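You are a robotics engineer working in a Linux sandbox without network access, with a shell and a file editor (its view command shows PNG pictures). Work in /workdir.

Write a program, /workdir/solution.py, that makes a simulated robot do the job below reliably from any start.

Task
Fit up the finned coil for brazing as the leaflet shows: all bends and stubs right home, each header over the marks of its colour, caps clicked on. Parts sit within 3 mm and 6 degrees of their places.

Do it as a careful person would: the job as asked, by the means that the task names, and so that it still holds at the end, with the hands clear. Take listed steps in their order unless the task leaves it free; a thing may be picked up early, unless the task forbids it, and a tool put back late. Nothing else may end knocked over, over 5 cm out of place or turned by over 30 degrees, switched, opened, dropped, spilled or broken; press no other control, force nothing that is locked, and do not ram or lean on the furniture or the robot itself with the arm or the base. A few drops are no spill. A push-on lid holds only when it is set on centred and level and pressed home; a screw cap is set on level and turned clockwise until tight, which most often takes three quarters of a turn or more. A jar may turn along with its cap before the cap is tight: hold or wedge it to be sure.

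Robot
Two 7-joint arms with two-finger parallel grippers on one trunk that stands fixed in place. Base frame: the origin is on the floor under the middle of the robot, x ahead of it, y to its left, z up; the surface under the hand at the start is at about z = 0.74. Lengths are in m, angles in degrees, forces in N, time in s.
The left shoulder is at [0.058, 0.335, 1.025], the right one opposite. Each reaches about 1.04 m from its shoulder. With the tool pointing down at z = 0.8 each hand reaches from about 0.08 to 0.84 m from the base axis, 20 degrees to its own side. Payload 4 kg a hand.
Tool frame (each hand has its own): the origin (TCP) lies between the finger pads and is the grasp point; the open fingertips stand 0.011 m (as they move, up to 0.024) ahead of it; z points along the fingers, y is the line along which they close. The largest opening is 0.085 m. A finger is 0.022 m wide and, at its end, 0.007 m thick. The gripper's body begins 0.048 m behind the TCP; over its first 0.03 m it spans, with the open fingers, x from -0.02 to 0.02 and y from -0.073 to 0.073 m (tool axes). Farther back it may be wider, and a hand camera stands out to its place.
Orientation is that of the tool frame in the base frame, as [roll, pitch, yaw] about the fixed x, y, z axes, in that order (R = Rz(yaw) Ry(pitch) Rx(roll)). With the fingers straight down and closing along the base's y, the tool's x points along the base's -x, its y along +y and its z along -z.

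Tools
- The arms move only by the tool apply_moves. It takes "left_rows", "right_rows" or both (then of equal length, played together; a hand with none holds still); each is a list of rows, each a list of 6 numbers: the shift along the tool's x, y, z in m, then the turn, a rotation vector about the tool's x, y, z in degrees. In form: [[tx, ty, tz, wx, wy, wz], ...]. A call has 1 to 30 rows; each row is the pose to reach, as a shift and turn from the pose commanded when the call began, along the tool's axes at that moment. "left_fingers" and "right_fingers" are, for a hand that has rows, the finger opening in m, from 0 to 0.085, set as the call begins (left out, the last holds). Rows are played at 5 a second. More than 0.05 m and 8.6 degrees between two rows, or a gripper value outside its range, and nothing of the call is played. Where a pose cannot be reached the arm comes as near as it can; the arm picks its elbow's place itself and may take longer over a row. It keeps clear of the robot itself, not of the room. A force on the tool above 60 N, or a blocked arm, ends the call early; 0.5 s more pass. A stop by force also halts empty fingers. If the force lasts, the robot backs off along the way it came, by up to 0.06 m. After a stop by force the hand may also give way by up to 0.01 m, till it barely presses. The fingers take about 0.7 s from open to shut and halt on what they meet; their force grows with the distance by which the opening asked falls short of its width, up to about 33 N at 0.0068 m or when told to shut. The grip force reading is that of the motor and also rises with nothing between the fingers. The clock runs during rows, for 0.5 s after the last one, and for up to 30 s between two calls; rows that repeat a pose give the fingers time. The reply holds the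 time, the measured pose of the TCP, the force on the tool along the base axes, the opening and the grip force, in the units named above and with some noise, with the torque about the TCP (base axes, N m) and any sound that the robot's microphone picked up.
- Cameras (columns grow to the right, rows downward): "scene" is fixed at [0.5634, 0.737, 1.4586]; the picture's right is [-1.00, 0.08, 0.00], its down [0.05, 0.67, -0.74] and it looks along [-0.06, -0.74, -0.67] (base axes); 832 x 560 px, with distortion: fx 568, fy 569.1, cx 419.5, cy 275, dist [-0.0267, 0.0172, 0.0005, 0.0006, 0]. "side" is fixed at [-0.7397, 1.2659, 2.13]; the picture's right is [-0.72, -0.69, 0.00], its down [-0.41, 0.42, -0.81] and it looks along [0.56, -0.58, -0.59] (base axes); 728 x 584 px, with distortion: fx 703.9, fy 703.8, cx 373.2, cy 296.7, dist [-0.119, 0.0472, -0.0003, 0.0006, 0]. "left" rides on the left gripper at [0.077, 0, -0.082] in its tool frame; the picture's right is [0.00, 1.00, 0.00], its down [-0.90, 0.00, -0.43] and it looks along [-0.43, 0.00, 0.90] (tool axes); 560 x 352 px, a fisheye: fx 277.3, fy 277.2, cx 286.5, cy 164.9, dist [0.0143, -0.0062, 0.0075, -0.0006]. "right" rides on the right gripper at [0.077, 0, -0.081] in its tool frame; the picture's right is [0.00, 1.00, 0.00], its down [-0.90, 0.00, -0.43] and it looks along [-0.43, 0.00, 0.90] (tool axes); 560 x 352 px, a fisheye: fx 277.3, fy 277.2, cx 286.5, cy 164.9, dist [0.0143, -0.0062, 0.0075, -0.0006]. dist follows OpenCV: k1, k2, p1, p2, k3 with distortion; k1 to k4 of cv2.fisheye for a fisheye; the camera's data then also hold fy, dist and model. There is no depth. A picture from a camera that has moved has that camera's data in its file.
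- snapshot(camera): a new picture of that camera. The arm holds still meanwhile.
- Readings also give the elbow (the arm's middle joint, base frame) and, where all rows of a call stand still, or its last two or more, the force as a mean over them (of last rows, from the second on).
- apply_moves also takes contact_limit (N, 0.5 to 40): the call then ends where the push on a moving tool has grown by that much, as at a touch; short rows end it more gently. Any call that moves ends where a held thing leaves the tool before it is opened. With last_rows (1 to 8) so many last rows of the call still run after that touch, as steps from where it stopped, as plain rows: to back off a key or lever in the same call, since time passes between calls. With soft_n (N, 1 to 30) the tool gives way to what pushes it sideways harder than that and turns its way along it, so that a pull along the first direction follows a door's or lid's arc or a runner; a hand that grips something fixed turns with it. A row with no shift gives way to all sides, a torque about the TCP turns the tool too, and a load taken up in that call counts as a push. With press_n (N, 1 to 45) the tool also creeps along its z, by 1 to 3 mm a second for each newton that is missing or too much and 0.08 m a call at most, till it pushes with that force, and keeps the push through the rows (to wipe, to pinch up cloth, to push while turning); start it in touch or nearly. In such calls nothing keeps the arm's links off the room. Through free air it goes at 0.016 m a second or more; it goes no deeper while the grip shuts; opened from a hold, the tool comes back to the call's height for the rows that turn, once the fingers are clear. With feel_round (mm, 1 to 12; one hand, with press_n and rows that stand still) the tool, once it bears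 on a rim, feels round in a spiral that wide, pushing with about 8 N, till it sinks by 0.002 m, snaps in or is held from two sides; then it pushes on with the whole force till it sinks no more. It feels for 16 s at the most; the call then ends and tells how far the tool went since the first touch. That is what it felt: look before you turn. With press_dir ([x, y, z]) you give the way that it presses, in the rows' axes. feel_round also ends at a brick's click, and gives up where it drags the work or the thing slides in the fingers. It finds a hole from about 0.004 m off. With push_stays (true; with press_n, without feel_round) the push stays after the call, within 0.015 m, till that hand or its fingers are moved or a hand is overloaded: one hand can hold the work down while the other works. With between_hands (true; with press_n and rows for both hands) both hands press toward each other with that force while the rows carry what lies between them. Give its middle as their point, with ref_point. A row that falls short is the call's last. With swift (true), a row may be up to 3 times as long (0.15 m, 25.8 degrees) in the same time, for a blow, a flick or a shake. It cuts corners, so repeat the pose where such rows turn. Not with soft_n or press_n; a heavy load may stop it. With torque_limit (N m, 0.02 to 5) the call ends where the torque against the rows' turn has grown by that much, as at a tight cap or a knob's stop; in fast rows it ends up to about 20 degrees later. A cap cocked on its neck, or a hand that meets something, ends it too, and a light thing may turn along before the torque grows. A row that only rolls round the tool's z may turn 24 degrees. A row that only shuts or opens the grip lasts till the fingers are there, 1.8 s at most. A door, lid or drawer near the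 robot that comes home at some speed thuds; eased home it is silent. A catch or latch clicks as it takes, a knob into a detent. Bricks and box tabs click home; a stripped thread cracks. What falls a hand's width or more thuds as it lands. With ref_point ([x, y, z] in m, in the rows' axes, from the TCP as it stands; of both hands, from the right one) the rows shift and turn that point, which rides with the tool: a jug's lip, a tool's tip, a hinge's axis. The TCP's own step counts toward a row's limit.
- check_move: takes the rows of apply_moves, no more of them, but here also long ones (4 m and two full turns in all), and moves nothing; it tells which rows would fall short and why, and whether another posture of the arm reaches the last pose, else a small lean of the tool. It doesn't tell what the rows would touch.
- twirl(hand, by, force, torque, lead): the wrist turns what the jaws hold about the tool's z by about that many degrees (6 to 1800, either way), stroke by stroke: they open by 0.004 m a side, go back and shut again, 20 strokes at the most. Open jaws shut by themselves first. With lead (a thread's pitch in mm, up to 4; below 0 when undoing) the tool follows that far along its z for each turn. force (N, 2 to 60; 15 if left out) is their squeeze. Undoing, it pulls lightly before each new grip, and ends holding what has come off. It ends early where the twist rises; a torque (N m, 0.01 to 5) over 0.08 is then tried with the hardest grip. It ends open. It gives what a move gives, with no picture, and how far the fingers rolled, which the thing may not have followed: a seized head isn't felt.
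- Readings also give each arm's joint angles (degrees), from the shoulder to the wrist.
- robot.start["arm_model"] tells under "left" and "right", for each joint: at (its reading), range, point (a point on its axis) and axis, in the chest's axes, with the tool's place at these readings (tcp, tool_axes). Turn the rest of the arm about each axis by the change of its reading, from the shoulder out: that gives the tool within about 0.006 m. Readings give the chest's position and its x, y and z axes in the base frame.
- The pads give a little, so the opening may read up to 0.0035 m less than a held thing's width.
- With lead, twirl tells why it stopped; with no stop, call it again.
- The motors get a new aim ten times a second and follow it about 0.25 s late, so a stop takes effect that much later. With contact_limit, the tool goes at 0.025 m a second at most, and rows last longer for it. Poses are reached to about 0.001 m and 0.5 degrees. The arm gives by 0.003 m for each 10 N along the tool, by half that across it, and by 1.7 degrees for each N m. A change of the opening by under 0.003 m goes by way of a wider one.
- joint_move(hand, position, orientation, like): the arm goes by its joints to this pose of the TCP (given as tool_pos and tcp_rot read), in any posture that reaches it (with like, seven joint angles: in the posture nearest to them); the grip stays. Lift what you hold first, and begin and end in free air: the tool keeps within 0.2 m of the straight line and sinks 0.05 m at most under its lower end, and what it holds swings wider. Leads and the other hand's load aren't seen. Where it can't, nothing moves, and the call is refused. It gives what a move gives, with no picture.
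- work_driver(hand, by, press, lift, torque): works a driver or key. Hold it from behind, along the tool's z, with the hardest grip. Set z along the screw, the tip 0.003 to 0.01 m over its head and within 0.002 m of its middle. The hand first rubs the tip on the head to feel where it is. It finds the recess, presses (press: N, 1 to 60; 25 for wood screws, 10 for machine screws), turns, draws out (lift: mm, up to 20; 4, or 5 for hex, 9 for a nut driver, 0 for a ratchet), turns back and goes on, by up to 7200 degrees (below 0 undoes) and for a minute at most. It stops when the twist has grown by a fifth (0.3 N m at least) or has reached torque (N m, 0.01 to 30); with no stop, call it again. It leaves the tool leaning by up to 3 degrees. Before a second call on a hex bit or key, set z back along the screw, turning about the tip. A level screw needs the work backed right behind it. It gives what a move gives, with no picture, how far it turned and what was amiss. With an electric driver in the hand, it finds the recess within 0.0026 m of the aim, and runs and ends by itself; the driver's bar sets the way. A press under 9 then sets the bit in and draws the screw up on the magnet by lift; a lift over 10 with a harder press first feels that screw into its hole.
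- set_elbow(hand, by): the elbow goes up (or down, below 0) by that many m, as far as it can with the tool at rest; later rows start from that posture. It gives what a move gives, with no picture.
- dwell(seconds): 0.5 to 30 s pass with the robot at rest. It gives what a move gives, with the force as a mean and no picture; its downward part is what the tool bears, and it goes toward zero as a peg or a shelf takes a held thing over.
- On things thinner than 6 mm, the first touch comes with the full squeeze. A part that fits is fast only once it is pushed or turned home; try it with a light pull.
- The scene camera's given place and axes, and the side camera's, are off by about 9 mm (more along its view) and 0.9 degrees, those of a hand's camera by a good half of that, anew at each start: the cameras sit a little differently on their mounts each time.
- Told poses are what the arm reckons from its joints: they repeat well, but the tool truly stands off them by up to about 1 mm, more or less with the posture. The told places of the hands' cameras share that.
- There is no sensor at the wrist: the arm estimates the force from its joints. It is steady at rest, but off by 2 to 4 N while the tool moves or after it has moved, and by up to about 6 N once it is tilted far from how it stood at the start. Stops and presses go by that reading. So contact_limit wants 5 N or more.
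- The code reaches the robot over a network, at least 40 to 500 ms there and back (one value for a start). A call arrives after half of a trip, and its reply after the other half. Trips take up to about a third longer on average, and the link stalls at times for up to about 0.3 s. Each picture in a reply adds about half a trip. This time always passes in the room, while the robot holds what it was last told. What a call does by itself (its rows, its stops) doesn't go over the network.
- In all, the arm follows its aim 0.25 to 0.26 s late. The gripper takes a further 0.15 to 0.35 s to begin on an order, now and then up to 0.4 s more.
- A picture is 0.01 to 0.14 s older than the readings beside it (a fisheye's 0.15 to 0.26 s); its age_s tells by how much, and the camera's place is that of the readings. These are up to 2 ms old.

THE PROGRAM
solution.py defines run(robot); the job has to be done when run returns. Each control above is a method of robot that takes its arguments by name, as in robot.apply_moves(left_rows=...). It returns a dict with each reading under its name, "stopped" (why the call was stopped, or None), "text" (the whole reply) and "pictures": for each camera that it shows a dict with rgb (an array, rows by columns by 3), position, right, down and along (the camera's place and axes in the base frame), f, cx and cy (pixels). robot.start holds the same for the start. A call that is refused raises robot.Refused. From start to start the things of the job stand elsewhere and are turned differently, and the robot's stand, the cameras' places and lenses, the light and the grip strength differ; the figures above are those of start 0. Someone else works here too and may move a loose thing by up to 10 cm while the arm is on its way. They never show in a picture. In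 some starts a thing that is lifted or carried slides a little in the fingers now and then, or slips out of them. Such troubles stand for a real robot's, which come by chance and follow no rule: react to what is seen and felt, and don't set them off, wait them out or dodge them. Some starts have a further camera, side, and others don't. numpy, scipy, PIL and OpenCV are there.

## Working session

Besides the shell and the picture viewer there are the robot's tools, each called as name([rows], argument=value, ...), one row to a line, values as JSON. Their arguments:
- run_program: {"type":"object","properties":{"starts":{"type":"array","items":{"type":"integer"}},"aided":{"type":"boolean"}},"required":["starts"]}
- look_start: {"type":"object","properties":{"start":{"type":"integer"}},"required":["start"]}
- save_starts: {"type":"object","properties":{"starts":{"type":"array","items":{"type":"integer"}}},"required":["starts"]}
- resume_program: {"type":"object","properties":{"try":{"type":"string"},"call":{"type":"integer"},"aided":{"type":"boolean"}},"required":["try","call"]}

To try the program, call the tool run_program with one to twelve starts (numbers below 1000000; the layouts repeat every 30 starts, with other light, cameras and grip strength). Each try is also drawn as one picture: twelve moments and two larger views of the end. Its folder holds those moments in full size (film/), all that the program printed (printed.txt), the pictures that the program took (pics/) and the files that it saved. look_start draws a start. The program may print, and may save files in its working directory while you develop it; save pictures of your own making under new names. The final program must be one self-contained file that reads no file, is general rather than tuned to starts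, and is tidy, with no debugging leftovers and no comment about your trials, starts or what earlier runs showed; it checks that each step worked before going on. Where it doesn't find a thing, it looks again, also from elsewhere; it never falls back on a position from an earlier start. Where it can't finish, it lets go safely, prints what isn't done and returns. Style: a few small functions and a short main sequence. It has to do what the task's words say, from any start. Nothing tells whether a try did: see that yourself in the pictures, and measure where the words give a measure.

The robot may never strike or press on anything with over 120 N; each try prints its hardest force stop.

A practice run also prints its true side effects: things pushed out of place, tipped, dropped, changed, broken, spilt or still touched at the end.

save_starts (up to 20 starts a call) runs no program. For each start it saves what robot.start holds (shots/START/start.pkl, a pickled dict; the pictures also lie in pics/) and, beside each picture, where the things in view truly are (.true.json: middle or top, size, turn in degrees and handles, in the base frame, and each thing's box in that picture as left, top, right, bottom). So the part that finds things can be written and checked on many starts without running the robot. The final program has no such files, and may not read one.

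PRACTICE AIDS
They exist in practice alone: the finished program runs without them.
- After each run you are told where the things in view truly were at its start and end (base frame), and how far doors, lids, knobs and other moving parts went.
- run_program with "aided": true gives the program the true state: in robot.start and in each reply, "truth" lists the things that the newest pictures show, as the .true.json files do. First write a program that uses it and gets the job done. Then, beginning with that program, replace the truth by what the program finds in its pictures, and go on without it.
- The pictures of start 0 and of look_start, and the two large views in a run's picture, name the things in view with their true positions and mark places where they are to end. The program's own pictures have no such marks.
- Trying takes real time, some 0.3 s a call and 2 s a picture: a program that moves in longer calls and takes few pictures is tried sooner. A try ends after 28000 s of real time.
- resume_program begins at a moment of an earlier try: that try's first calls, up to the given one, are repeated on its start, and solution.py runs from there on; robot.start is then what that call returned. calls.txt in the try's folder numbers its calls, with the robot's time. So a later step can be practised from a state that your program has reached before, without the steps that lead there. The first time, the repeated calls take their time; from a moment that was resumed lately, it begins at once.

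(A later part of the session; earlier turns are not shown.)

```bash
cd /workdir; sed -n 520,920p solution.py
```

```text
    pixel = np.linalg.norm(points - eye, axis=1)[:, None] / view.lens['f']
    steps = np.arange(-int(2 * reach) - 5, int(2 * reach) + 6) / 2
    lines = view.pixels(points[:, None] + (normal * pixel)[:, None] * steps[:, None])
    rgb = np.float32(cv2.remap(view.rgb, lines, None, cv2.INTER_LINEAR, borderMode=cv2.BORDER_REPLICATE))
    tint = (np.log(rgb + 4) @ HUES[colour, :, None])[..., 0]
    drop = np.clip(np.minimum(tint[:, :-10], FULL_TINTS[colour, None]) - tint[:, 10:], 0, 0.4)
    score = drop * (np.linalg.norm(np.sqrt(rgb[:, 4:-6]) - np.sqrt(rgb[:, 6:-4]), axis=2)
                    + 5 * np.maximum(tint[:, 4:-6] - tint[:, 6:-4], 0))
    line, peak = np.arange(len(points)), np.clip(score.argmax(1), 1, score.shape[1] - 2)
    before, top, after = (score[line, peak + i] for i in (-1, 0, 1))
    offset = steps[5:-5][peak] + np.clip(0.25 * (before - after) / np.minimum(before - 2 * top + after, -1e-9), -0.5, 0.5)
    return points, normal / pixel, offset, ramp(drop[line, peak], 0.08, 0.28) * (top >= np.maximum(before, after))


def robust_step(slopes, offsets, weights, spread, moved, scale):
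    """The step that best explains the offsets, with a prior of that spread about a guess that it has moved from."""
    step, prior = np.zeros(len(spread)), np.diag(np.asarray(spread, float) ** -2)
    for _ in range(4):
        weighed = slopes.T * (0.3 * weights / (1 + ((offsets - slopes @ step) / scale) ** 2))
        step = np.linalg.solve(weighed @ slopes + prior, weighed @ offsets - prior @ moved)
    return step


def fit(views, shape, pose, spread, reaches=(7, 5, 3, 3), mounts=()):
    """Moves the shape (and any given camera mounts) until its outline lies on the pictures' edges.

    Returns the pose and the share of the outline that was found there; just under a half where none of it is in sight.
    """
    spread = np.r_[spread, np.tile([0.005] * 3 + [0.01] * 3, len(mounts)), 0.5]
    moved = np.r_[np.zeros(6), *mounts, 0]
    for reach in reaches:
        found = [outline(view, shape, pose, reach) for view in views]
        slopes = []
        for view, (points, normal, _, _) in zip(views, found):
            axes, eye = view.camera[:3, :3], view.camera[:3, 3]
            by_mount = -np.c_[normal @ axes, np.cross(points - eye, normal) @ axes]
            slopes.append(np.hstack([normal, np.cross(points - pose[:3, 3], normal),
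                                     *[by_mount * (mount is view.mount) for mount in mounts], np.ones((len(points), 1))]))
        offsets, weights = (np.concatenate([f[i] for f in found]) for i in (2, 3))
        step = robust_step(np.vstack(slopes), offsets, weights, spread, moved, reach / 4)
        pose, moved = nudged(pose, step), moved + np.r_[step[:-1], 0]
        for i, mount in enumerate(mounts):
            mount += step[6 * i + 6:6 * i + 12]
    return pose, (weights @ (abs(offsets - np.vstack(slopes) @ step) < 1.2) + 4.7) / (len(weights) + 10)


# ---------------------------------------------------------------- finding things

AREA = np.array([0.14, -0.72]), np.array([0.94, 0.64])
FLAT = (0.01, 0.01, 1e-5, 1e-5, 1e-5, 0.1)
LEVEL = (0.006, 0.006, 0.006, 1e-5, 1e-5, 0.15)
STEADY = (0.002, 0.002, 1e-5, 1e-5, 1e-5, 0.005)
NEAR = (0.002, 0.002, 0.0005, 0.01, 0.01, 0.05)
SEATED = (0.0007, 0.0007, 0.006, 0.02, 0.02, 0.01)
FREE = (0.006, 0.006, 0.006, 0.15, 0.15, 0.15)


def close_to(views, spot, reach):
    return [view for view in views if np.linalg.norm(view.camera[:2, 3] - spot) < reach] or views[:1]


def best_views(views, points, count=8):
    """The views that see the most of these points from closest by."""
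    return sorted(views, key=lambda view: -view.sees(points)[0].sum() / np.linalg.norm(view.camera[:3, 3] - points[0]))[:count]


def find_coil(views):
    """The coil's pose, roughly, from its pale plate, its sockets and its marks."""
    field = Field(views, (*AREA[0], PLATE), (*AREA[1], PLATE), 0.005)
    marks = [np.vstack([socket(*place) + 0.015 * ring(UP, 6) for place in places]) for places in (RED_MARKS, BLUE_MARKS)]
    template = np.r_[weighed(fill((-0.175, -0.095, 0), (0.175, 0.095, 0), 0.051), PALE, 1), weighed(SOCKET_PLACES, PALE, -0.7),
                     weighed(shell((-0.205, -0.122, 0), (0.205, 0.122, 0), 0.03), PALE, -0.7),
                     weighed(marks[0], RED, 0.5), weighed(marks[1], BLUE, 0.5)]
    return raised(field.locate('coil', template, range(0, 360, 3), field.patches(PALE, 0.15), 0.25), RIMS - PLATE)


def calibrate(views, coil):
    """Corrects the cameras' mounts on the grid of sockets and their colours on the bare plate."""
    mounts = list({id(view.mount): view.mount for view in views}.values())
    coil = fit(close_to(views, coil[:2, 3], 0.4), SOCKETS, coil, FLAT, (8, 8, 6, 4, 3, 3), mounts)[0]
    plate = carry(coil, fill((-0.125, -0.05, PLATE - RIMS), (0.125, 0.05, PLATE - RIMS), 0.0501))
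    for mount in mounts:
        own = [view for view in views if view.mount is mount]
        white = np.median(np.vstack([view.rgb[view.sees(plate)[1]] for view in own]), axis=0)
        own[0].gain *= np.clip(white[1] / white, 0.85, 1.15)
    for view in views:
        view.develop()


def find_leaflet(views):
    """The pose of the leaflet's face, from the middle of its lower edge."""
    field = Field(views, (0.3, -0.6, BENCH), (1.15, 0.6, BENCH + 0.28), 0.01)
    around = fill((0, -0.232, -0.02), (0, 0.232, 0.22), 0.03)
    template = np.r_[weighed(fill((0, -0.2, 0.012), (0, 0.2, 0.2), 0.04), PALE, 1),
                     weighed(around[(abs(around[:, 1]) > 0.23) | (around[:, 2] < 0)], PALE, -1)]
    return field.locate('leaflet', template, range(-45, 46, 3), fill((0.4, -0.35, BENCH), (1.0, 0.35, BENCH), 0.01), 0.2, LEAFLET_LEAN)


def find_trays(views):
    """Yields points that cover the slate trays and the racks on them."""
    field = Field(views, (*AREA[0], TRAY), (*AREA[1], TRAY), 0.003)
    top, edge, spots = fill(-TRAY_HALF, TRAY_HALF, 0.0014), np.array([0.006, 0.006, 0]), field.patches(SLATE, 0.12)
    for racks in TRAY_RACKS:
        wood = np.vstack([fill((x - a, y - b, 0), (x + a, y + b, 0), 0.0014) for x, y, a, b in racks])
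        slate = fill(edge - TRAY_HALF, TRAY_HALF - edge, 0.007)
        slate = slate[cKDTree(wood).query(slate)[0] > 0.006]
        template = np.r_[weighed(slate[::7], SLATE, 1), weighed(wood[::len(wood) // 60], SLATE, -0.7),
                         weighed(shell(-TRAY_HALF - edge, TRAY_HALF + edge, 0.025), SLATE, -0.7)]
        pose = field.locate('tray', template, np.arange(0, 360, 1.5), spots, 0.1)
        spots = spots[np.linalg.norm(spots - pose[:3, 3], axis=1) > 0.2]
        yield carry(pose, np.r_[top, wood + (RACK - TRAY) * UP])


def find_wall(views, limit):
    """The y of the bench's end at the wall: the clearest step in colour to the right of the limit."""
    ys, steps = np.arange(-0.8, limit, 0.003), []
    points = lattice(np.arange(0.4, 0.85, 0.01), ys, [BENCH])
    for view in views:
        tones, (seen, pixels) = np.ma.masked_all(points.shape), view.sees(points)
        tones[seen] = np.log(view.rgb[pixels] + 4.0)
        tones = tones.reshape(-1, len(ys), 3)
        steps.append(tones[:, 4:] - tones[:, :-4])
    clarity = np.linalg.norm(np.ma.median(np.ma.vstack(steps), axis=0).filled(0), axis=1)
    return ys[clarity.argmax() + 2] if clarity.max() > 0.15 else limit - 0.03


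def likeness(views, kind, pose):
    points, colour, weight = np.hsplit(kind.template, (3, 4))
    return float(weight[:, 0] @ np.take_along_axis(evidence(views, carry(pose, points)), colour.astype(int), 1)[:, 0])


def evenness(views, pose, height, facing):
    """How evenly lit a cap's end at that height looks, from 0 as for an open one to 1 as for a closed one; a half if unseen."""
    disc, spreads = carry(pose, height * UP + np.vstack([radius * ring(UP, 16) for radius in (0.003, 0.006, 0.009)])), []
    for view in views:
        seen, pixels = view.sees(disc)
        if seen.all() and facing * unit(view.camera[:3, 3] - disc[0]) @ pose[:3, 2] > 0.15:
            spreads.append(np.ptp(np.percentile(np.log(view.rgb[pixels].sum(1) + 12), (15, 85))))
    return ramp(np.mean(spreads), 0.5, 0.15) if spreads else 0.5


def right_way_round(views, kind, pose, share):
    """A cap's fit, or the one end for end, whichever has its closed end where the pictures show it."""
    fits = (pose, share), fit(views, kind, pose @ frame(CAP_HEIGHT * UP) @ turn('y', 180), FREE, (3, 3))
    return max(fits, key=lambda found: 2 * found[1] + evenness(views, found[0], CAP_HEIGHT, 1) - evenness(views, found[0], 0, -1))


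def candidates(kind, scores, poses, spots, count):
    """The best matches that are turned unlike each other."""
    best, guesses = scores.max(1), []
    for i in np.argsort(-best)[:(best > 0.6 * best.max()).sum()]:
        if len(guesses) < count and all(((poses[i] @ kind.twins) * guess)[:, :3, :3].sum((1, 2)).max() < 2.7 for guess in guesses):
            guesses.append(frame(spots[scores[i].argmax()]) @ poses[i])
    return guesses


def fit_resting(views, kind, guesses, enough):
    """The best fit from the guesses, which are tried until one's share is enough. It takes a steady lean where that is all but the same."""
    fits = []
    for guess in guesses:
        fits.append(fit(views, kind, guess, FREE))
        if fits[-1][1] > enough:
            break
    pose, share = max(fits, key=lambda found: found[1] + likeness(views, kind, found[0]))
    if share < min(enough, 0.7):
        pose, share = max((pose, share), fit(views, kind, pose, FREE, (10, 7, 5, 3, 3)), key=lambda found: found[1])
    if kind.colour != COPPER:
        pose, share = right_way_round(views, kind, pose, share)
    steady, rival = fit(views, kind, kind.steadied(pose), LEVEL, (3, 3))
    return steady if rival > share or kind.gap(steady, pose) < min(0.003, 0.1 * kind.size) else pose, max(share, rival)


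def find_parts(views, wanted, low, high, thorough):
    """Yields up to wanted[kind] parts from the room between two corners, the clearest first.

    A thorough search tries every way in which a part could have come to lie, and is content with less.
    """
    field = Field(views, low, high, 0.004)
    for least, kind in itertools.product((0.5,) if thorough else (0.67, 0.57), KINDS):
        if not wanted[kind]:
            continue
        ways = kind.tumbles if thorough else [turn('x', lean) for lean in (*kind.leans, 30, 60)]
        poses = np.array([turn('z', yaw) @ way @ frame(-kind.heart) for way in ways for yaw in range(0, 360, 12)])
        spots = field.spots(kind.colour, 4000 if thorough else 20000)
        scores, misses = field.match(kind.template, poses, spots), 0
        while wanted[kind] and misses < 4 and len(spots) and scores.max() > 0.1:
            spot = spots[scores.max(0).argmax()]
            distance = np.linalg.norm(spots - spot, axis=1)
            guesses = candidates(kind, scores[:, distance < 0.02], poses, spots[distance < 0.02], 30 if thorough else 4)
            near = best_views(views, carry(guesses[0], kind.cores[:, :3]))
            pose, share = fit_resting(near, kind, guesses, 1 if thorough else 0.75)
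            sunk = any(sunk_in_box(carry(pose, kind.skin), *box) for box in near[0].boxes)
            if sunk or share < least or likeness(near, kind, pose) < 0.1:
                scores[:, distance < 0.02], misses = 0, misses + 1
                continue
            wanted[kind] -= 1
            yield Part(kind, pose, sure=share > 0.6 and pose[2, 2] > 0.9999 and kind.colour == COPPER)
            if wanted.total():
                views = [view.past(parts=[Part(kind, pose)]) for view in views]
                field.renew(close_to(views, spot[:2], 0.6), spot[:2], kind.size + 0.04)
                scores[:, distance < 0.11] = field.match(kind.template, poses, spots[distance < 0.11])


# ---------------------------------------------------------------- moving

HOVER, BACK_OFF = 0.055, frame(-0.03 * UP)


class Terrain:
    """How high things stand over each cell of the bench, widened by a small and by a generous margin, and the wall's y."""
    LOW, CELL, SHAPE = np.array([0.0, -0.9]), 0.002, (600, 900)

    def __init__(self, ground, wall, solids=()):
        self.heights, self.wall = np.full(self.SHAPE, ground, np.float32), wall
        for points in solids:
            np.maximum.at(self.heights, self.cells(points), np.float32(points[:, 2]))
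        self.tight, self.loose = (cv2.dilate(self.heights, cv2.getStructuringElement(cv2.MORPH_ELLIPSE, (n, n))) for n in (5, 13))

    @classmethod
    def cells(cls, points):
        cells = np.clip(((points[..., :2] - cls.LOW) / cls.CELL).round().astype(int), 0, np.subtract(cls.SHAPE, 1))
        return cells[..., 0], cells[..., 1]

    def clearances(self, poses, points):
        """How far points that ride on each pose stay over things: with the small margin, the generous one and none."""
        points = carry(poses, points)
        return [(points[..., 2] - heights[self.cells(points)]).min(-1) for heights in (self.tight, self.loose, self.heights)]

    def leeway(self, poses, points):
        """How far they stay off the wall, and off the window sill that stands out of it."""
        points = carry(poses, points)
        return (points[..., 1] - self.wall - 0.01 - 0.04 * ramp(points[..., 2], 1.04, 1.08)).min(-1)


def downwards(x, y, z, heading):
    """The tool pose with the fingers straight down."""
    return frame((x, y, z)) @ turn('z', heading) @ DOWN


class Arm:
    """One arm. It travels by its joints with the elbow up, which keeps the elbow off the wall."""
    UPPER, FORE, HAND = 0.4208, 0.3143, 0.31

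    def __init__(self, robot, name, side):
        self.robot, self.name, self.side = robot, name, side
        self.shoulder, self.rest = np.array([0.058, 0.335 * side, 1.025]), downwards(0.28, 0.36 * side, 1.1, 120 * side)
        self.mount, self.gain = np.zeros(6), np.ones(3)
        self.load, self.source, self.shut, self.clicked = None, None, False, False
        self.read(robot.start)

    def read(self, reply):
        """Takes in a reply. Returns whether its call was stopped."""
        self.pose = frame(reply[f'{self.name}_tool_pos']) @ turn('xyz', reply[f'{self.name}_tcp_rot'])
        self.opening = reply[f'{self.name}_grip_width']
        self.clicked |= 'snap' in str(reply.get('heard'))
        return bool(reply['stopped'])

    def play(self, poses, fingers=None, **options):
        if fingers is not None:
            options[f'{self.name}_fingers'] = float(fingers)
        rows = [(untwist(np.linalg.inv(self.pose) @ pose) * np.repeat((1, 180 / np.pi), 3)).tolist() for pose in poses]
        return self.read(self.robot.apply_moves(**{f'{self.name}_rows': rows}, **options))

    def move(self, pose, step=0.035, **options):
        """Goes to the pose in a straight line."""
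        way = np.r_[pose[:3, 3] - self.pose[:3, 3], untwist(pose @ np.linalg.inv(self.pose))[3:]]
        count = min(int(max(np.linalg.norm(way[:3]) / step, np.linalg.norm(way[3:]) / np.radians(7.5))) + 1, 30)
        return self.play([nudged(self.pose, way * (i + 1) / count) for i in range(count)], **options)

    def settle(self, pose):
        """Goes to a pose close by as exactly as it can."""
        for _ in range(4):
            if self.move(pose) or (abs(untwist(np.linalg.inv(pose) @ self.pose)) < np.repeat((0.0005, 0.007), 3)).all():
                return

    def hop(self, pose):
        """Goes to the pose by the joints."""
        like = np.insert(self.joints(pose) * (-self.side, 1, 1, self.side, 1, self.side), 2, 0)
        angles = Rotation.from_matrix(pose[:3, :3]).as_euler('xyz', degrees=True)
        return self.read(self.robot.joint_move(hand=self.name, position=pose[:3, 3].tolist(), orientation=angles.tolist(), like=like.tolist()))

    def grip(self, opening):
        self.shut = opening == 0
        self.play([self.pose], opening)

    def release(self):
        """Opens, backs away along the fingers and rises."""
        self.grip(min(self.opening + GAP, 0.085))
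        self.load, back = None, self.pose @ BACK_OFF
        self.play([self.pose @ frame(-0.012 * UP), back, back, raised(back, 0.012), raised(back, 0.03)])

    def lower(self, pose, force):
        """Comes straight down towards the pose until it bears on something. Returns how high over the pose that is."""
        if self.pose[2, 3] < pose[2, 3] + 0.04:
            self.move(raised(self.pose, pose[2, 3] + 0.04 - self.pose[2, 3]), 0.01)
        self.settle(raised(pose, 0.04))
        self.move(raised(pose, -0.015), 0.0003 * force, contact_limit=force)
        if self.opening < 0.005:
            raise Trouble(f'the {self.load.kind.name} slipped out', pose[:3, 3])
        return self.pose[2, 3] - pose[2, 3]

    def look(self):
        return View(self.robot.snapshot(camera=self.name)['pictures'][self.name], self.pose, self.opening, self.mount, self.gain)

    def joints(self, poses):
        """For each tool pose: the shoulder's swing and lift, the elbow's fold, and the wrist's sway, bend and roll."""
        x, y, z = np.moveaxis(poses[..., :3, 3] - self.HAND * poses[..., :3, 2] - self.shoulder, -1, 0)
        fold = np.arccos(np.clip((x * x + y * y + z * z - self.UPPER ** 2 - self.FORE ** 2) / (2 * self.UPPER * self.FORE), -1, 1))
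        swing = np.arctan2(y, x)
        lift = np.arctan2(np.hypot(x, y), z) - np.arctan2(self.FORE * np.sin(fold), self.UPPER + self.FORE * np.cos(fold))
        hinge = np.stack([-np.sin(swing), np.cos(swing), 0 * swing], -1)
        forearm = np.cross(hinge, UP) * np.sin(lift + fold)[..., None] + UP * np.cos(lift + fold)[..., None]
        wrist = np.stack([np.cross(hinge, forearm), hinge, forearm], -2) @ poses[..., :3, :3]
        sway, roll = np.arctan2(wrist[..., 1, 2], wrist[..., 0, 2]), np.arctan2(-wrist[..., 2, 1], wrist[..., 2, 0])
        return np.degrees(np.stack([swing, lift, fold, sway, np.arccos(np.clip(wrist[..., 2, 2], -1, 1)), roll], -1))

    def tool_pose(self, swing, lift, fold, sway, bend, roll):
        return (frame(self.shoulder) @ turn('ZY', (swing, lift)) @ frame(self.UPPER * UP) @ turn('y', fold) @ frame(self.FORE * UP)
                @ turn('ZYZ', (sway, bend, roll + 180)) @ frame(self.HAND * UP))

    def strain(self, poses, slack=0):
        """What it costs the arm to take each pose; infinite where it can't. slack widens its joints' ranges."""
        angles = self.joints(poses)
        apart = np.linalg.norm(poses[..., :2, 3] - 0.15 * poses[..., :2, 2] - self.rest[:2, 3] * (1, -1), axis=-1) > 0.24
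        able = apart & ((angles + slack > (-90, -15, 19, -100, 15, -166)) & (angles - slack < (90, 90, 139, 100, 111, 166))).all(-1)
        cost = 1.5 * ramp(angles[..., 2], 50, 19) + 2 * ramp(abs(angles[..., 5]), 120, 166) + ramp(abs(angles[..., 3]), 30, 100)
        return np.where(able, cost + 12 * ramp(poses[..., 2, 2], -0.65, -0.3), np.inf)

    def route(self, goal, terrain, opening):
        """Stations that lead over everything, from above the tool to above the goal; None if there are none.

        Where the plain way is out of reach, it passes closer to things, by shorter hops, and then with the arm drawn in.
        """
        start, end, points = self.joints(self.pose), self.joints(goal), gripper_points(round(max(self.opening, opening), 3))
        if self.load:
            points = np.r_[points, carry(self.load.pose, self.load.kind.skin[::3])]
        for margin, stride, pull in ((1, 4, 0), (1, 4, 0.4), (0, 1, 0), (0, 1, 0.4), (0, 1, 0.8)):
            hops = int(((abs(end - start) / (3, 3, 4, 5, 5, 15)).max() + 10 * pull) / stride) + 1
            along = np.linspace(0, 1, hops * stride + 1)[:, None]
            angles = start + (end - start) * along
            angles[:, 1:5] += ((10, 95, 0, 75) - angles[:, 1:5]) * pull * np.sin(np.pi * along)
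            poses = np.array([self.tool_pose(*row) for row in angles])
            leeway = terrain.leeway(poses, points)
            poses[1:-1, 1, 3] += ndimage.maximum_filter1d(min(0.02, leeway[0], leeway[-1]) - leeway, 2 * stride + 1)[1:-1].clip(0)
            need = ndimage.maximum_filter1d(poses[:, 2, 3] + 0.03 - terrain.clearances(poses, points)[margin], 2 * stride + 1)
            poses[:, 2, 3] = np.maximum(poses[:, 2, 3], np.minimum(np.maximum.accumulate(need), np.maximum.accumulate(need[::-1])[::-1]))
            if np.isfinite(self.strain(poses[1:], 4)).all() and self.joints(poses[0])[2] > 10:
                return poses[::stride]
        return None

    def travel(self, goal, terrain, opening=None):
        """Lifts, goes over everything and comes down to the goal."""
        stations = self.route(goal, terrain, opening or 0)
        if stations is None:
            raise Trouble(f'the {self.name} arm has no clear way')
        stopped = self.move(stations[0], fingers=opening) or any(map(self.hop, stations[1:])) or self.move(goal)
        if stopped or np.linalg.norm(self.pose[:3, 3] - goal[:3, 3]) > 0.015:
            raise Trouble(f'the {self.name} arm was held up, or lost its load', self.pose[:3, 3])


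# ---------------------------------------------------------------- planning

Move = collections.namedtuple('Move', 'cost arm part start grasp width goal direct')
NO_MOVE = Move(np.inf, *[None] * 7)


def tool_costs(arms, tools, width, terrain, give=0.003):
    """What it costs each arm to come down to each tool pose with open fingers; infinite where it can't.

    The hand may seem to sink into things by up to give. Wide fingers also need room on their way in.
    """
    costs = np.array([arm.strain(tools) + arm.strain(raised(tools, HOVER)) for arm in arms])
    able, points = np.isfinite(costs).any(0), np.r_[gripper_points(round(width + GAP, 3)), gripper_points(round(width + GAP / 2, 3), True)]
    if width > 0.03:
        points = np.r_[points, gripper_points(0.03, True) - 0.005 * UP]
    tight, loose, exact = terrain.clearances(tools[able], points)
    clear = (tight > -give) & (terrain.leeway(raised(tools[able] @ BACK_OFF, 0.03), points[::5]) > 0)
    costs[:, able] += np.where(clear, 3000 * (0.001 - tight).clip(0) + 3 * (loose < 0) + 6000 * (-0.001 - exact).clip(0), np.inf)
    return costs


def stage_costs(arms, stages, grasps, terrain, whim, give=0.003):
    """The costs by stage, arm, grasp and pose; a stage is a choice of poses for the part. whim varies them from try to try."""
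    return np.stack([tool_costs(arms, stages @ grasp, width, terrain, give) + cost + whim * np.random.random()
                     for grasp, width, cost in grasps], 1).transpose(2, 0, 1, 3)


def leg_costs(costs):
    """What it costs to take the part from each stage to each other one, by arm and grasp."""
    return costs.min(3)[:, None] + costs.min(3) + 8


def fitting_stages(arms, kind, poses, terrain, whim):
    """Stages for these poses, of which the second is the seat, and their costs.

    A grip that closes along the line of a part's two feet lets it swivel, so that is a poor one to fit it with.
    """
    stages = np.array(poses)[:, None] @ kind.twins
    costs = stage_costs(arms, stages, kind.grasps, terrain, whim)
    costs[1] += [[15 * abs(grasp[0, 1])] for grasp, _, _ in kind.grasps]
    return stages, costs
```

```bash
cd /workdir; sed -n 920,1290p solution.py
```

```text
    return stages, costs


def first_move(arms, part, grasps, stages, costs):
    """The first move of the cheapest way from the first stage to the second, maybe by others."""
    legs = leg_costs(costs)
    total, ahead = dijkstra(legs.min((2, 3)), indices=1, return_predecessors=True)
    if np.isinf(total[0]):
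        return NO_MOVE
    arm, grasp = np.unravel_index(legs[0, ahead[0]].argmin(), legs.shape[2:])
    start, end = (stages[i, costs[i, arm, grasp].argmin()] for i in (0, ahead[0]))
    return Move(total[0], arms[arm], part, start, *grasps[grasp][:2], end, ahead[0] == 1)


def plan(arms, part, goal, terrain, spots=(), whim=0):
    """The first move towards the goal. The part may be set down on one of the spots, to be gripped anew."""
    poses = [part.pose, goal, *part.kind.rests(spots)]
    return first_move(arms, part, part.kind.grasps, *fitting_stages(arms, part.kind, poses, terrain, whim))


def pinches_from_above(part, whim):
    """Yields sets of grasps that close level on a stretch of the part as it lies, from any side. One that is aslant turns it."""
    kind = part.kind
    for core, heading, aside in itertools.product(kind.cores[1::3], range(0, 360, 15), (0, -0.007, 0.007)):
        heading += bearing(part.pose[:3, :3] @ core[3:6]) + whim * np.random.uniform(-3, 3)
        place = np.linalg.inv(part.pose) @ frame(carry(part.pose, core[:3])[0]) @ turn('z', heading) @ frame((aside, 0, 0))
        x, y, _ = carry(np.linalg.inv(place), kind.skin).T
        spans = [y[(abs(x) < 0.011) & (abs(y) < reach)] for reach in (0.025, 0.07)]
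        for width, middle in {(round(np.ptp(span), 3), (span.min() + span.max()) / 2) for span in spans}:
            cost = 30 * np.linalg.norm(core[:3] - kind.heart) + 300 * abs(aside) + 200 * min(width - 2 * core[6], 0.03)
            if width + GAP < 0.085:
                yield [(place @ grasp, *rest) for grasp, *rest in pinches((0, middle, 0), 'y', width, (0.006, 0.002), cost=cost)]


def plan_rescue(arms, part, goal, terrain, spots, whim):
    """A move that pinches the part wherever the hand has room, and brings it to one of the spots as it lies.

    With a goal, the way on from there counts too.
    """
    kind, options = part.kind, []
    for grasps in pinches_from_above(part, whim):
        poses, widths, costs = map(np.array, zip(*grasps))
        costs += tool_costs(arms, part.pose @ poses, widths[0], terrain, 0.012).min(0) + whim * np.random.random(len(costs))
        options += [option for option in zip(costs, grasps) if np.isfinite(option[0])]
    options.sort(key=lambda option: option[0])
    grasps = kind.usable([grasp for _, grasp in options[:200]], np.outer((0, 0.015, 0.03), part.pose[2, :3]))[:60]
    if not grasps:
        return NO_MOVE
    ends = kind.laid(part.pose, spots)
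    stages = np.array([[part.pose] * len(ends), ends])
    costs = stage_costs(arms, stages, grasps, terrain, whim, 0.012)
    if goal is not None:
        poses = [part.pose, goal, *kind.rests(spots), *kind.laid(kind.steadied(part.pose), spots)]
        legs = leg_costs(fitting_stages(arms, kind, poses, terrain, whim)[1])
        costs[1] += dijkstra(legs.min((2, 3)), indices=1)[-len(ends):].clip(max=120)
    return first_move(arms, part, grasps, stages, costs)._replace(direct=False)


# ---------------------------------------------------------------- the job

# Where the right hand looks from (x, y, heading); the left one mirrors it.
SURVEY = ((0.25, -0.08, -60), (0.28, -0.28, -60), (0.45, -0.30, -60), (0.50, -0.05, -20), (0.60, -0.10, -120), (0.45, -0.30, -120),
          (0.65, -0.20, -150), (0.65, -0.30, -195), (0.55, 0.0, -210), (0.60, -0.30, -245), (0.45, -0.30, -270), (0.32, -0.15, -190))
# The shifts with which a part is tried again on its seat: along the line on which the fingers close, and across it.
PROBES = sorted(lattice(range(-1, 2), range(-3, 4), [0]) * 0.0026, key=lambda shift: np.linalg.norm(shift * (2.2, 1, 1)))
# How often the bench is looked over with the same number of parts fitted, before the job is given up.
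PATIENCE = 10


def feel_in(arm, home):
    """Lowers the held part onto its seat. Returns whether it has sunk past the rims.

    A part that stops high may have missed or may have slid in the fingers, so the rims' height is then felt with the part itself.
    """
    force, closing = 6 if arm.load.kind is STUB else 10, turn('z', bearing(home[:3, 1]))[:3, :3]
    height = arm.lower(home, force)
    if height < SOCKET_DEPTH / 2 or arm.clicked:
        return True
    sunk = max(height, arm.lower(home @ frame((0, 0.008, 0)), min(force, 8))) - SOCKET_DEPTH / 2
    return any(arm.lower(frame(closing @ shift) @ home, force) < sunk or arm.clicked for shift in PROBES)


def push_home(arm, kind):
    """Pushes the gripped part right down. Returns whether that is done, which for a cap takes a click."""
    for force in (20, 32):
        arm.move(raised(arm.pose, -force / 1000), 0.002, contact_limit=force)
        if kind.colour == COPPER or arm.clicked:
            return True
    return False


class Job:
    """What is known of the bench, and the steps that work on it. whim grows with each trouble and varies the next try."""

    def __init__(self, robot):
        self.arms = Arm(robot, 'right', -1), Arm(robot, 'left', 1)
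        self.ground, self.wall, self.bare = 1.0, -0.45, np.zeros((0, 2))
        self.coil, self.boxes, self.parts, self.whim = None, [], [], 0

    @property
    def filled(self):
        return [part.seat for part in self.parts if part.seat]

    @property
    def empty(self):
        return [seat for seat in SEATS if seat not in self.filled]

    def in_seat(self, seat):
        return Part(seat.kind, self.coil @ seat.pose, seat, sure=True)

    def covered(self, part):
        return any(other.covers(part) for other in self.parts)

    def terrain(self, but=None):
        if self.coil is None:
            return Terrain(self.ground, self.wall)
        solids = [carry(part.pose, part.kind.skin) for part in self.parts if part is not but]
        return Terrain(self.ground, self.wall, [carry(self.coil, COIL_TOP), *solids])

    def screened(self, views, but=None):
        """The views, blind wherever something known shows."""
        known = [Part(SOCKETS, self.coil)] + [part for part in self.parts if part is not but]
        return [view.past(self.boxes, known) for view in views]

    def stand_by(self):
        """Takes both arms from wherever they stand, high over the bench, to their resting places."""
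        for arm in self.arms:
            arm.move(raised(arm.pose, 1.12 - arm.pose[2, 3]))
            arm.hop(arm.rest)

    def park(self, but=None):
        for arm in self.arms:
            if arm is not but and np.linalg.norm(arm.pose - arm.rest) > 0.05:
                arm.travel(arm.rest, self.terrain(), 0.085)

    def look_from(self, arm, choices):
        """Yields a view for each list of poses, from the first of them that the arm can take."""
        self.park(but=arm)
        terrain = self.terrain()
        for poses in map(np.array, choices):
            poses[:, 2, 3] += np.maximum(0, 0.03 - terrain.clearances(poses, gripper_points(0.085))[1])
            able = np.isfinite(arm.strain(poses, 3)) & (poses[:, 2, 3] < 1.1) & (terrain.leeway(poses, gripper_points(0.085)) > 0)
            for pose in poses[able]:
                if arm.route(pose, terrain, 0.085) is not None:
                    arm.travel(pose, terrain, 0.085)
                    yield arm.look()
                    break

    def look_round(self, point):
        """Views of a point from all sides."""
        leans = sorted(itertools.product((0, -15, 15, -30, 30), repeat=2), key=np.linalg.norm)
        return list(self.look_from(self.arms[int(point[1] > 0)], [
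            [frame(point) @ turn('xy', lean) @ downwards(0, 0, 0.105, heading) @ frame((0.045, 0, 0)) @ turn('y', -18) for lean in leans]
            for heading in np.arange(36, 360, 72) + self.whim * np.random.uniform(-9, 9)]))

    def survey(self, place=None):
        """Looks over the whole bench, and closely at the place, and finds everything anew."""
        views = []
        if self.coil is None:
            self.stand_by()
        for arm in self.arms:
            stops = SURVEY + np.random.uniform(-1, 1, (len(SURVEY), 3)) * (0.02, 0.02, 10) * min(self.whim, 2)
            views += self.look_from(arm, [[downwards(x, y, 1.05, heading)] for x, y, heading in stops * (1, -arm.side, -arm.side)])
        if place is not None:
            views += self.look_round(np.r_[place[:2], RIMS])
        self.find_work(views)
        self.check_seats(views)
        wanted = collections.Counter(seat.kind for seat in SEATS) - collections.Counter(part.kind for part in self.parts)
        for top, thorough in ((PLATE, False), (RIMS + 0.1, True)):
            if wanted.total():
                self.parts += find_parts(self.screened(views), wanted, (*AREA[0], BENCH), (*AREA[1], top), thorough)
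        self.map_ground(self.screened(views))

    def find_work(self, views):
        guesses = [find_coil(views)]
        if self.coil is None:
            calibrate(views, guesses[0])
        elif self.filled:
            guesses.append(self.coil)
        fits = [fit(close_to(views, guess[:2, 3], 0.3), assembly(*self.filled), guess, FLAT, (8, 6, 4, 3, 3)) for guess in guesses]
        self.coil = max(fits, key=lambda found: found[1])[0]
        self.boxes = [(self.coil, *COIL_BOX)]
        self.boxes.append((find_leaflet([view.past(self.boxes) for view in views]), *LEAFLET_BOX))

    def coil_in(self, view):
        """The coil's pose as one close view shows it."""
        coil, share = fit([view], assembly(*self.filled), self.coil, STEADY, (8, 5, 3, 3))
        if share < 0.3:
            raise Trouble('the coil is not where it was')
        return coil

    def home_share(self, views, coil, seat):
        """The share of a part's outline that shows in the seat; none if the part stands off it."""
        pose, others = coil @ seat.pose, assembly(*[other for other in self.filled if other is not seat])
        views = [view.past(self.boxes).among(others, coil) for view in close_to(views, pose[:2, 3], 0.3)]
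        found, share = fit(views, seat.kind, pose, SEATED, (5, 3, 3))
        return share if seat.kind.gap(pose, found) < (0.004 if len(views) > 1 else 0.006) else 0

    def check_seats(self, views):
        """Keeps the fitted parts that are still home, and notes a part that has fallen into the next seat."""
        self.parts = [self.in_seat(seat) for seat in self.filled]
        for part in self.parts[::-1]:
            if not self.covered(part) and self.home_share(views, self.coil, part.seat) < 0.45:
                self.parts.remove(part)
        if self.empty and self.home_share(views, self.coil, self.empty[0]) > 0.65:
            self.parts.append(Part(self.empty[0].kind, self.coil @ self.empty[0].pose, sure=True))

    def map_ground(self, views):
        """Maps the trays, the leaflet, the wall, and spots that are sure to lie on the bench."""
        trays, leaflet = list(find_trays(views)), carry(self.boxes[1][0], LEAFLET_ROOM)
        known = np.vstack([*trays, carry(self.coil, COIL_TOP), leaflet[leaflet[:, 2] < TRAY]])[:, :2]
        self.wall = find_wall(views, min(known[:, 1].min() - 0.02, -0.42))
        self.ground = Terrain(BENCH, self.wall, [*trays, leaflet]).heights
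        self.bare = fill((known[:, 0].min() + 0.04, self.wall + 0.12), known.max(0) - 0.05, 0.01)

    def free_spots(self, part):
        """Spots of the bench, well apart, with room for the part; two in easy reach of each arm."""
        room = ndimage.distance_transform_edt(self.terrain(but=part).heights < BENCH + 0.001)[Terrain.cells(self.bare)] * Terrain.CELL
        roomy, spots = room > np.linalg.norm((part.kind.skin - part.kind.heart)[:, :2], axis=1).max() + 0.006, []
        comfort = 10 * np.minimum(room, (self.bare[:, 1] - self.wall) / 2).clip(0, 0.1) + 0.1 * self.whim * np.random.random(len(room))
        for arm in self.arms * 2:
            worth = 2 * roomy + comfort - ramp(np.linalg.norm(self.bare - arm.shoulder[:2], axis=1), 0.58, 0.72)
            spots.append(self.bare[(worth - sum(np.linalg.norm(self.bare - spot, axis=1) < 0.12 for spot in spots)).argmax()])
        return spots

    def inspect(self, part):
        """Finds a loose part anew from close by."""
        views = self.screened(self.look_round(part.heart), but=part)
        low = np.maximum(part.heart - 0.09, (-1, -1, BENCH))
        found = list(find_parts(views, collections.Counter([part.kind]), low, part.heart + (0.09, 0.09, 0.06), True))
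        if not found:
            raise Trouble(f'a {part.kind.name} is not where it was', part.heart)
        part.pose, part.sure = found[0].pose, True

    def plan_for(self, part, seat):
        """The first move of the part to the seat. One that is hard to get at, or in another's way, goes to a free spot."""
        if not part.sure:
            self.inspect(part)
        goal, terrain, spots = self.coil @ seat.pose, self.terrain(but=part), self.free_spots(part)
        if part.seat or part.kind is not seat.kind:
            return plan_rescue(self.arms, part, None, terrain, spots, self.whim)
        for stops, limit in (((), 24), (spots, 50)):
            move = plan(self.arms, part, goal, terrain, stops, self.whim)
            if move.cost < limit:
                return move
        return min(move, plan_rescue(self.arms, part, goal, terrain, spots, self.whim), key=lambda move: move.cost)

    def choose(self, seat):
        """The next move towards filling the seat. Parts astray on the coil go first; what is in a part's way is moved aside."""
        goal, loose = self.coil @ seat.pose, [part for part in self.parts if not part.seat]
        parts = [part for part in loose if part.heart[2] > PLATE] or [part for part in loose if part.kind is seat.kind]
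        if not parts:
            raise Trouble(f'no loose {seat.kind.name} is in sight', self.coil[:2, 3] + np.random.uniform(-0.22, 0.22, 2))
        first = min(parts, key=lambda part: (self.covered(part), plan(self.arms, part, goal, self.terrain(but=part)).cost))
        movable = loose + [part for part in self.parts if part.seat and part.kind.colour == COPPER and not self.covered(part)]
        distance = {part: np.linalg.norm(part.heart - first.heart) for part in movable}
        for part in sorted((p for p in movable if distance[p] < 0.1), key=lambda p: (self.covered(p), not p.covers(first), distance[p])):
            move = self.plan_for(part, seat)
            if np.isfinite(move.cost):
                return move
        raise Trouble(f'no grip leads the {first.kind.name} to its place', first.heart)

    def take_hold(self, move):
        """Grips the part where it lies. Returns it, with its pose in the tool's frame."""
        arm, part = move.arm, move.part
        self.park(but=arm)
        closing = (move.start @ move.grasp)[:3, 1]
        back = unit(UP - closing[2] * closing)
        arm.travel(frame(HOVER * back) @ move.start @ move.grasp, self.terrain(), move.width + GAP)
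        pose, share = fit(self.screened([arm.look()], but=part), part.kind, move.start, NEAR, (8, 5, 3, 3))
        if share < part.kind.least or part.kind.gap(pose, move.start) > 0.006:
            raise Trouble(f'a {part.kind.name} is not where it was', part.heart)
        pose = pose if share > 0.45 else move.start
        arm.settle(frame(0.035 * back) @ pose @ move.grasp)
        arm.move(pose @ move.grasp, 0.005, contact_limit=8)
        arm.grip(0)
        if not (move.width if move.direct else 0.016) - 0.0035 < arm.opening < move.width + 0.006:
            raise Trouble(f'the fingers missed the {part.kind.name}', part.heart)
        held = Part(part.kind, np.linalg.inv(arm.pose) @ pose)
        held.pose[1, 3], arm.source, arm.clicked = np.linalg.inv(move.grasp)[1, 3], arm.pose, False
        return held

    def present(self, move, held):
        """Lifts the held part and carries it over its goal. Returns the tool's pose at that goal."""
        arm, width, tool = move.arm, move.arm.opening, move.goal @ np.linalg.inv(held.pose)
        if arm.move(raised(arm.pose, 0.016), 0.004, contact_limit=14):
            raise Trouble(f'the {held.kind.name} does not come up', move.part.heart)
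        self.parts.remove(move.part)
        arm.load = held
        arm.travel(raised(tool, HOVER), self.terrain())
        if arm.opening < width - 0.0035:
            raise Trouble(f'the {held.kind.name} slipped out', move.goal[:3, 3])
        return tool

    def set_down(self, arm, tool):
        arm.lower(tool, 6)
        self.parts.append(Part(arm.load.kind, arm.pose @ arm.load.pose))
        arm.release()

    def put_aside(self, arm):
        """Sets the held part down on a free spot, upright if it can, or else back where it was taken from."""
        kind, terrain = arm.load.kind, self.terrain()
        stops = (np.array(kind.rests(self.free_spots(arm.load)))[:, None] @ kind.twins).reshape(-1, 4, 4)
        tools = stops @ np.linalg.inv(arm.load.pose)
        costs = tool_costs([arm], tools, arm.opening, terrain)[0] + 5 * tools[:, 2, 2] - 5 * abs(stops[:, 2, 2])
        tools = tools[np.argsort(costs)[:np.isfinite(costs).sum()]]
        tool = next((tool for tool in tools[:40] if arm.route(raised(tool, HOVER), terrain, 0) is not None), arm.source)
        arm.travel(raised(tool, HOVER), terrain)
        self.set_down(arm, tool)

    def insert(self, arm, home):
        """Takes a last look at the coil, puts the held part in and pushes it home."""
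        kind = arm.load.kind
        coil = self.coil_in(arm.look().past(parts=[Part(kind, arm.pose @ arm.load.pose)]))
        if not (feel_in(arm, coil @ np.linalg.inv(self.coil) @ home) and push_home(arm, kind)):
            raise Trouble(f'the {kind.name} does not go home', home[:3, 3])

    def leave(self, arm, seat):
        """Lets go of a fitted part and sees that it stays in its seat."""
        self.parts.append(self.in_seat(seat))
        arm.release()
        view = arm.look()
        if self.home_share([view], self.coil_in(view), seat) < seat.kind.least:
            raise Trouble(f'the {seat.kind.name} does not show in its seat', self.parts[-1].heart)

    def fill_next(self):
        """Fills the first empty seat, by way of as many moves as that takes."""
        for _ in range(8):
            seat = self.empty[0]
            move = self.choose(seat)
            held = self.take_hold(move)
            if not move.direct:
                self.set_down(move.arm, self.present(move, held))
                continue
            if seat.kind.gap(move.goal, move.start) < 0.003:
                push_home(move.arm, seat.kind)
                self.parts.remove(move.part)
            else:
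                self.insert(move.arm, self.present(move, held))
            return self.leave(move.arm, seat)
        raise Trouble(f'the {seat.kind.name} does not come to rest as it should')

    def let_go(self):
        """Empties both hands."""
        for arm in self.arms:
            if arm.load and arm.opening > 0.005:
                self.put_aside(arm)
            elif arm.shut:
                arm.release()


def run(robot):
    job, place, rounds = Job(robot), None, collections.Counter()
    while rounds[len(job.filled)] < PATIENCE:
        rounds[len(job.filled)] += 1
        try:
            job.let_go()
            job.survey(place)
            if not job.empty:
                break
            for _ in job.empty:
                job.fill_next()
            place = None
        except (Trouble, ValueError, robot.Refused) as trouble:
            print('Looking again:', trouble)
            place, job.whim = getattr(trouble, 'place', None), min(job.whim + 1, 4)
    with contextlib.suppress(Trouble, robot.Refused):
        job.let_go()
        job.park()
    missing = collections.Counter(seat.kind.name for seat in job.empty)
    print(f'Not fitted: {dict(missing)}' if missing else 'All parts are home.')
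```

```bash
cd /workdir; sed -n 146,260p runs/031_start138/calls.txt | tr '\n' ';'; echo; ls runs/031_start138/pics | sed -n 40,90p | tr '\n' ' '; echo; cat zz_probe.py; cat build.sh; ls src
```

```text
146 191.7 s apply_moves;147 191.8 s snapshot;148 208.9 s apply_moves;149 211.3 s joint_move;150 213.6 s joint_move;151 215.9 s joint_move;152 218.2 s joint_move;153 219.1 s apply_moves;154 220.6 s apply_moves;155 224.1 s joint_move;156 227.6 s joint_move;157 231.0 s joint_move;158 231.9 s apply_moves;159 232.1 s snapshot;160 233.1 s apply_moves;161 235.2 s apply_moves;162 236.7 s apply_moves;163 238.4 s apply_moves;164 239.7 s apply_moves;165 240.6 s joint_move;166 241.9 s apply_moves;167 243.6 s apply_moves;168 245.5 s apply_moves;169 247.9 s joint_move;170 250.4 s joint_move;171 252.8 s joint_move;172 255.2 s joint_move;173 257.7 s joint_move;174 258.6 s apply_moves;175 258.7 s snapshot;176 259.8 s apply_moves;177 261.2 s joint_move;178 262.6 s joint_move;179 264.0 s joint_move;180 265.4 s joint_move;181 266.3 s apply_moves;182 266.4 s snapshot;183 267.5 s apply_moves;184 268.8 s joint_move;185 270.1 s joint_move;186 271.0 s apply_moves;187 271.2 s snapshot;188 272.2 s apply_moves;189 274.4 s joint_move;190 275.8 s joint_move;191 277.1 s joint_move;192 278.0 s apply_moves;193 278.2 s snapshot;194 279.2 s apply_moves;195 283.2 s joint_move;196 286.4 s joint_move;197 287.3 s apply_moves;198 287.5 s snapshot;199 288.5 s apply_moves;200 290.0 s joint_move;201 291.4 s joint_move;202 292.9 s joint_move;203 293.8 s apply_moves;204 293.9 s snapshot;205 295.0 s apply_moves;206 296.5 s joint_move;207 298.0 s joint_move;208 299.5 s joint_move;209 301.1 s joint_move;210 301.9 s apply_moves;211 302.1 s snapshot;212 303.1 s apply_moves;213 306.0 s joint_move;214 306.9 s apply_moves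;215 307.1 s snapshot;216 308.1 s apply_moves;217 309.8 s joint_move;218 311.2 s joint_move;219 312.8 s joint_move;220 313.6 s apply_moves;221 313.8 s snapshot;222 314.9 s apply_moves;223 316.2 s joint_move;224 317.6 s joint_move;225 318.9 s joint_move;226 319.8 s apply_moves;227 320.0 s snapshot;228 321.0 s apply_moves;229 322.9 s joint_move;230 324.8 s joint_move;231 325.7 s apply_moves;232 325.9 s snapshot;233 326.9 s apply_moves;234 328.7 s joint_move;235 330.6 s joint_move;236 332.4 s joint_move;237 333.3 s apply_moves;238 333.5 s snapshot;239 334.5 s apply_moves;240 336.7 s joint_move;241 339.0 s joint_move;242 341.2 s joint_move;243 343.4 s joint_move;244 344.3 s apply_moves;245 345.3 s apply_moves;246 346.6 s joint_move;247 348.0 s joint_move;248 349.4 s joint_move;249 350.8 s joint_move;250 352.4 s joint_move;251 353.3 s apply_moves;252 353.5 s snapshot;253 354.6 s apply_moves;254 356.0 s joint_move;255 357.4 s joint_move;256 358.8 s joint_move;257 360.2 s joint_move;258 361.1 s apply_moves;259 361.3 s snapshot;260 362.3 s apply_moves;
1029_right.png 1035_right.json 1035_right.png 103_left.json 103_left.png 1043_right.json 1043_right.png 1048_right.json 1048_right.png 1054_right.json 1054_right.png 1060_right.json 1060_right.png 1065_right.json 1065_right.png 1071_right.json 1071_right.png 1087_left.json 1087_left.png 1095_left.json 1095_left.png 1100_left.json 1100_left.png 1106_left.json 1106_left.png 1111_left.json 1111_left.png 1116_left.json 1116_left.png 111_left.json 111_left.png 1124_left.json 1124_left.png 1129_left.json 1129_left.png 1135_left.json 1135_left.png 1141_left.json 1141_left.png 1147_left.json 1147_left.png 1153_left.json 1153_left.png 1166_right.json 1166_right.png 1174_right.json 1174_right.png 117_left.json 117_left.png 1180_right.json 1180_right.png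 


def run(robot):
    arm = Arm(robot, 'right', -1); arm.load = Part(STUB, np.eye(4))
    home = arm.pose.copy(); home[:3, 3] = (0.3899, -0.1136, 0.8877)
    ims = []
    low = Arm.lower
    def shot(t):
        arm.settle(raised(home, 0.04))
        rgb = robot.snapshot(camera='right')['pictures']['right']['rgb']
        im = cv2.resize(rgb[130:300, 240:330], None, fx=2.4, fy=2.4, interpolation=cv2.INTER_CUBIC); cv2.putText(im, t, (2, 14), 0, .5, (255, 255, 0), 1); ims.append(im)
    def lower(self, goal, f):
        h = low(self, goal, f); print(np.round((goal - home)[:2, 3] * 1e3, 1), f, round(h * 1e3, 1))
        if h > 0.006 and len(ims) < 12: shot(f'{h*1e3:.1f}')
        return h
    Arm.lower = lower
    shot('start')
    print(feel_in(arm, home))
    ims += [ims[0] * 0] * (12 - len(ims))
    cv2.imwrite('probe.png', np.vstack([np.hstack(ims[:6]), np.hstack(ims[6:])])[..., ::-1])
#!/bin/bash
cat "$@" > /workdir/solution.py
a_geo.py
b_shapes.py
c_view.py
d_find.py
e_arm.py
f_plan.py
g_job.py
z_dev.py
```

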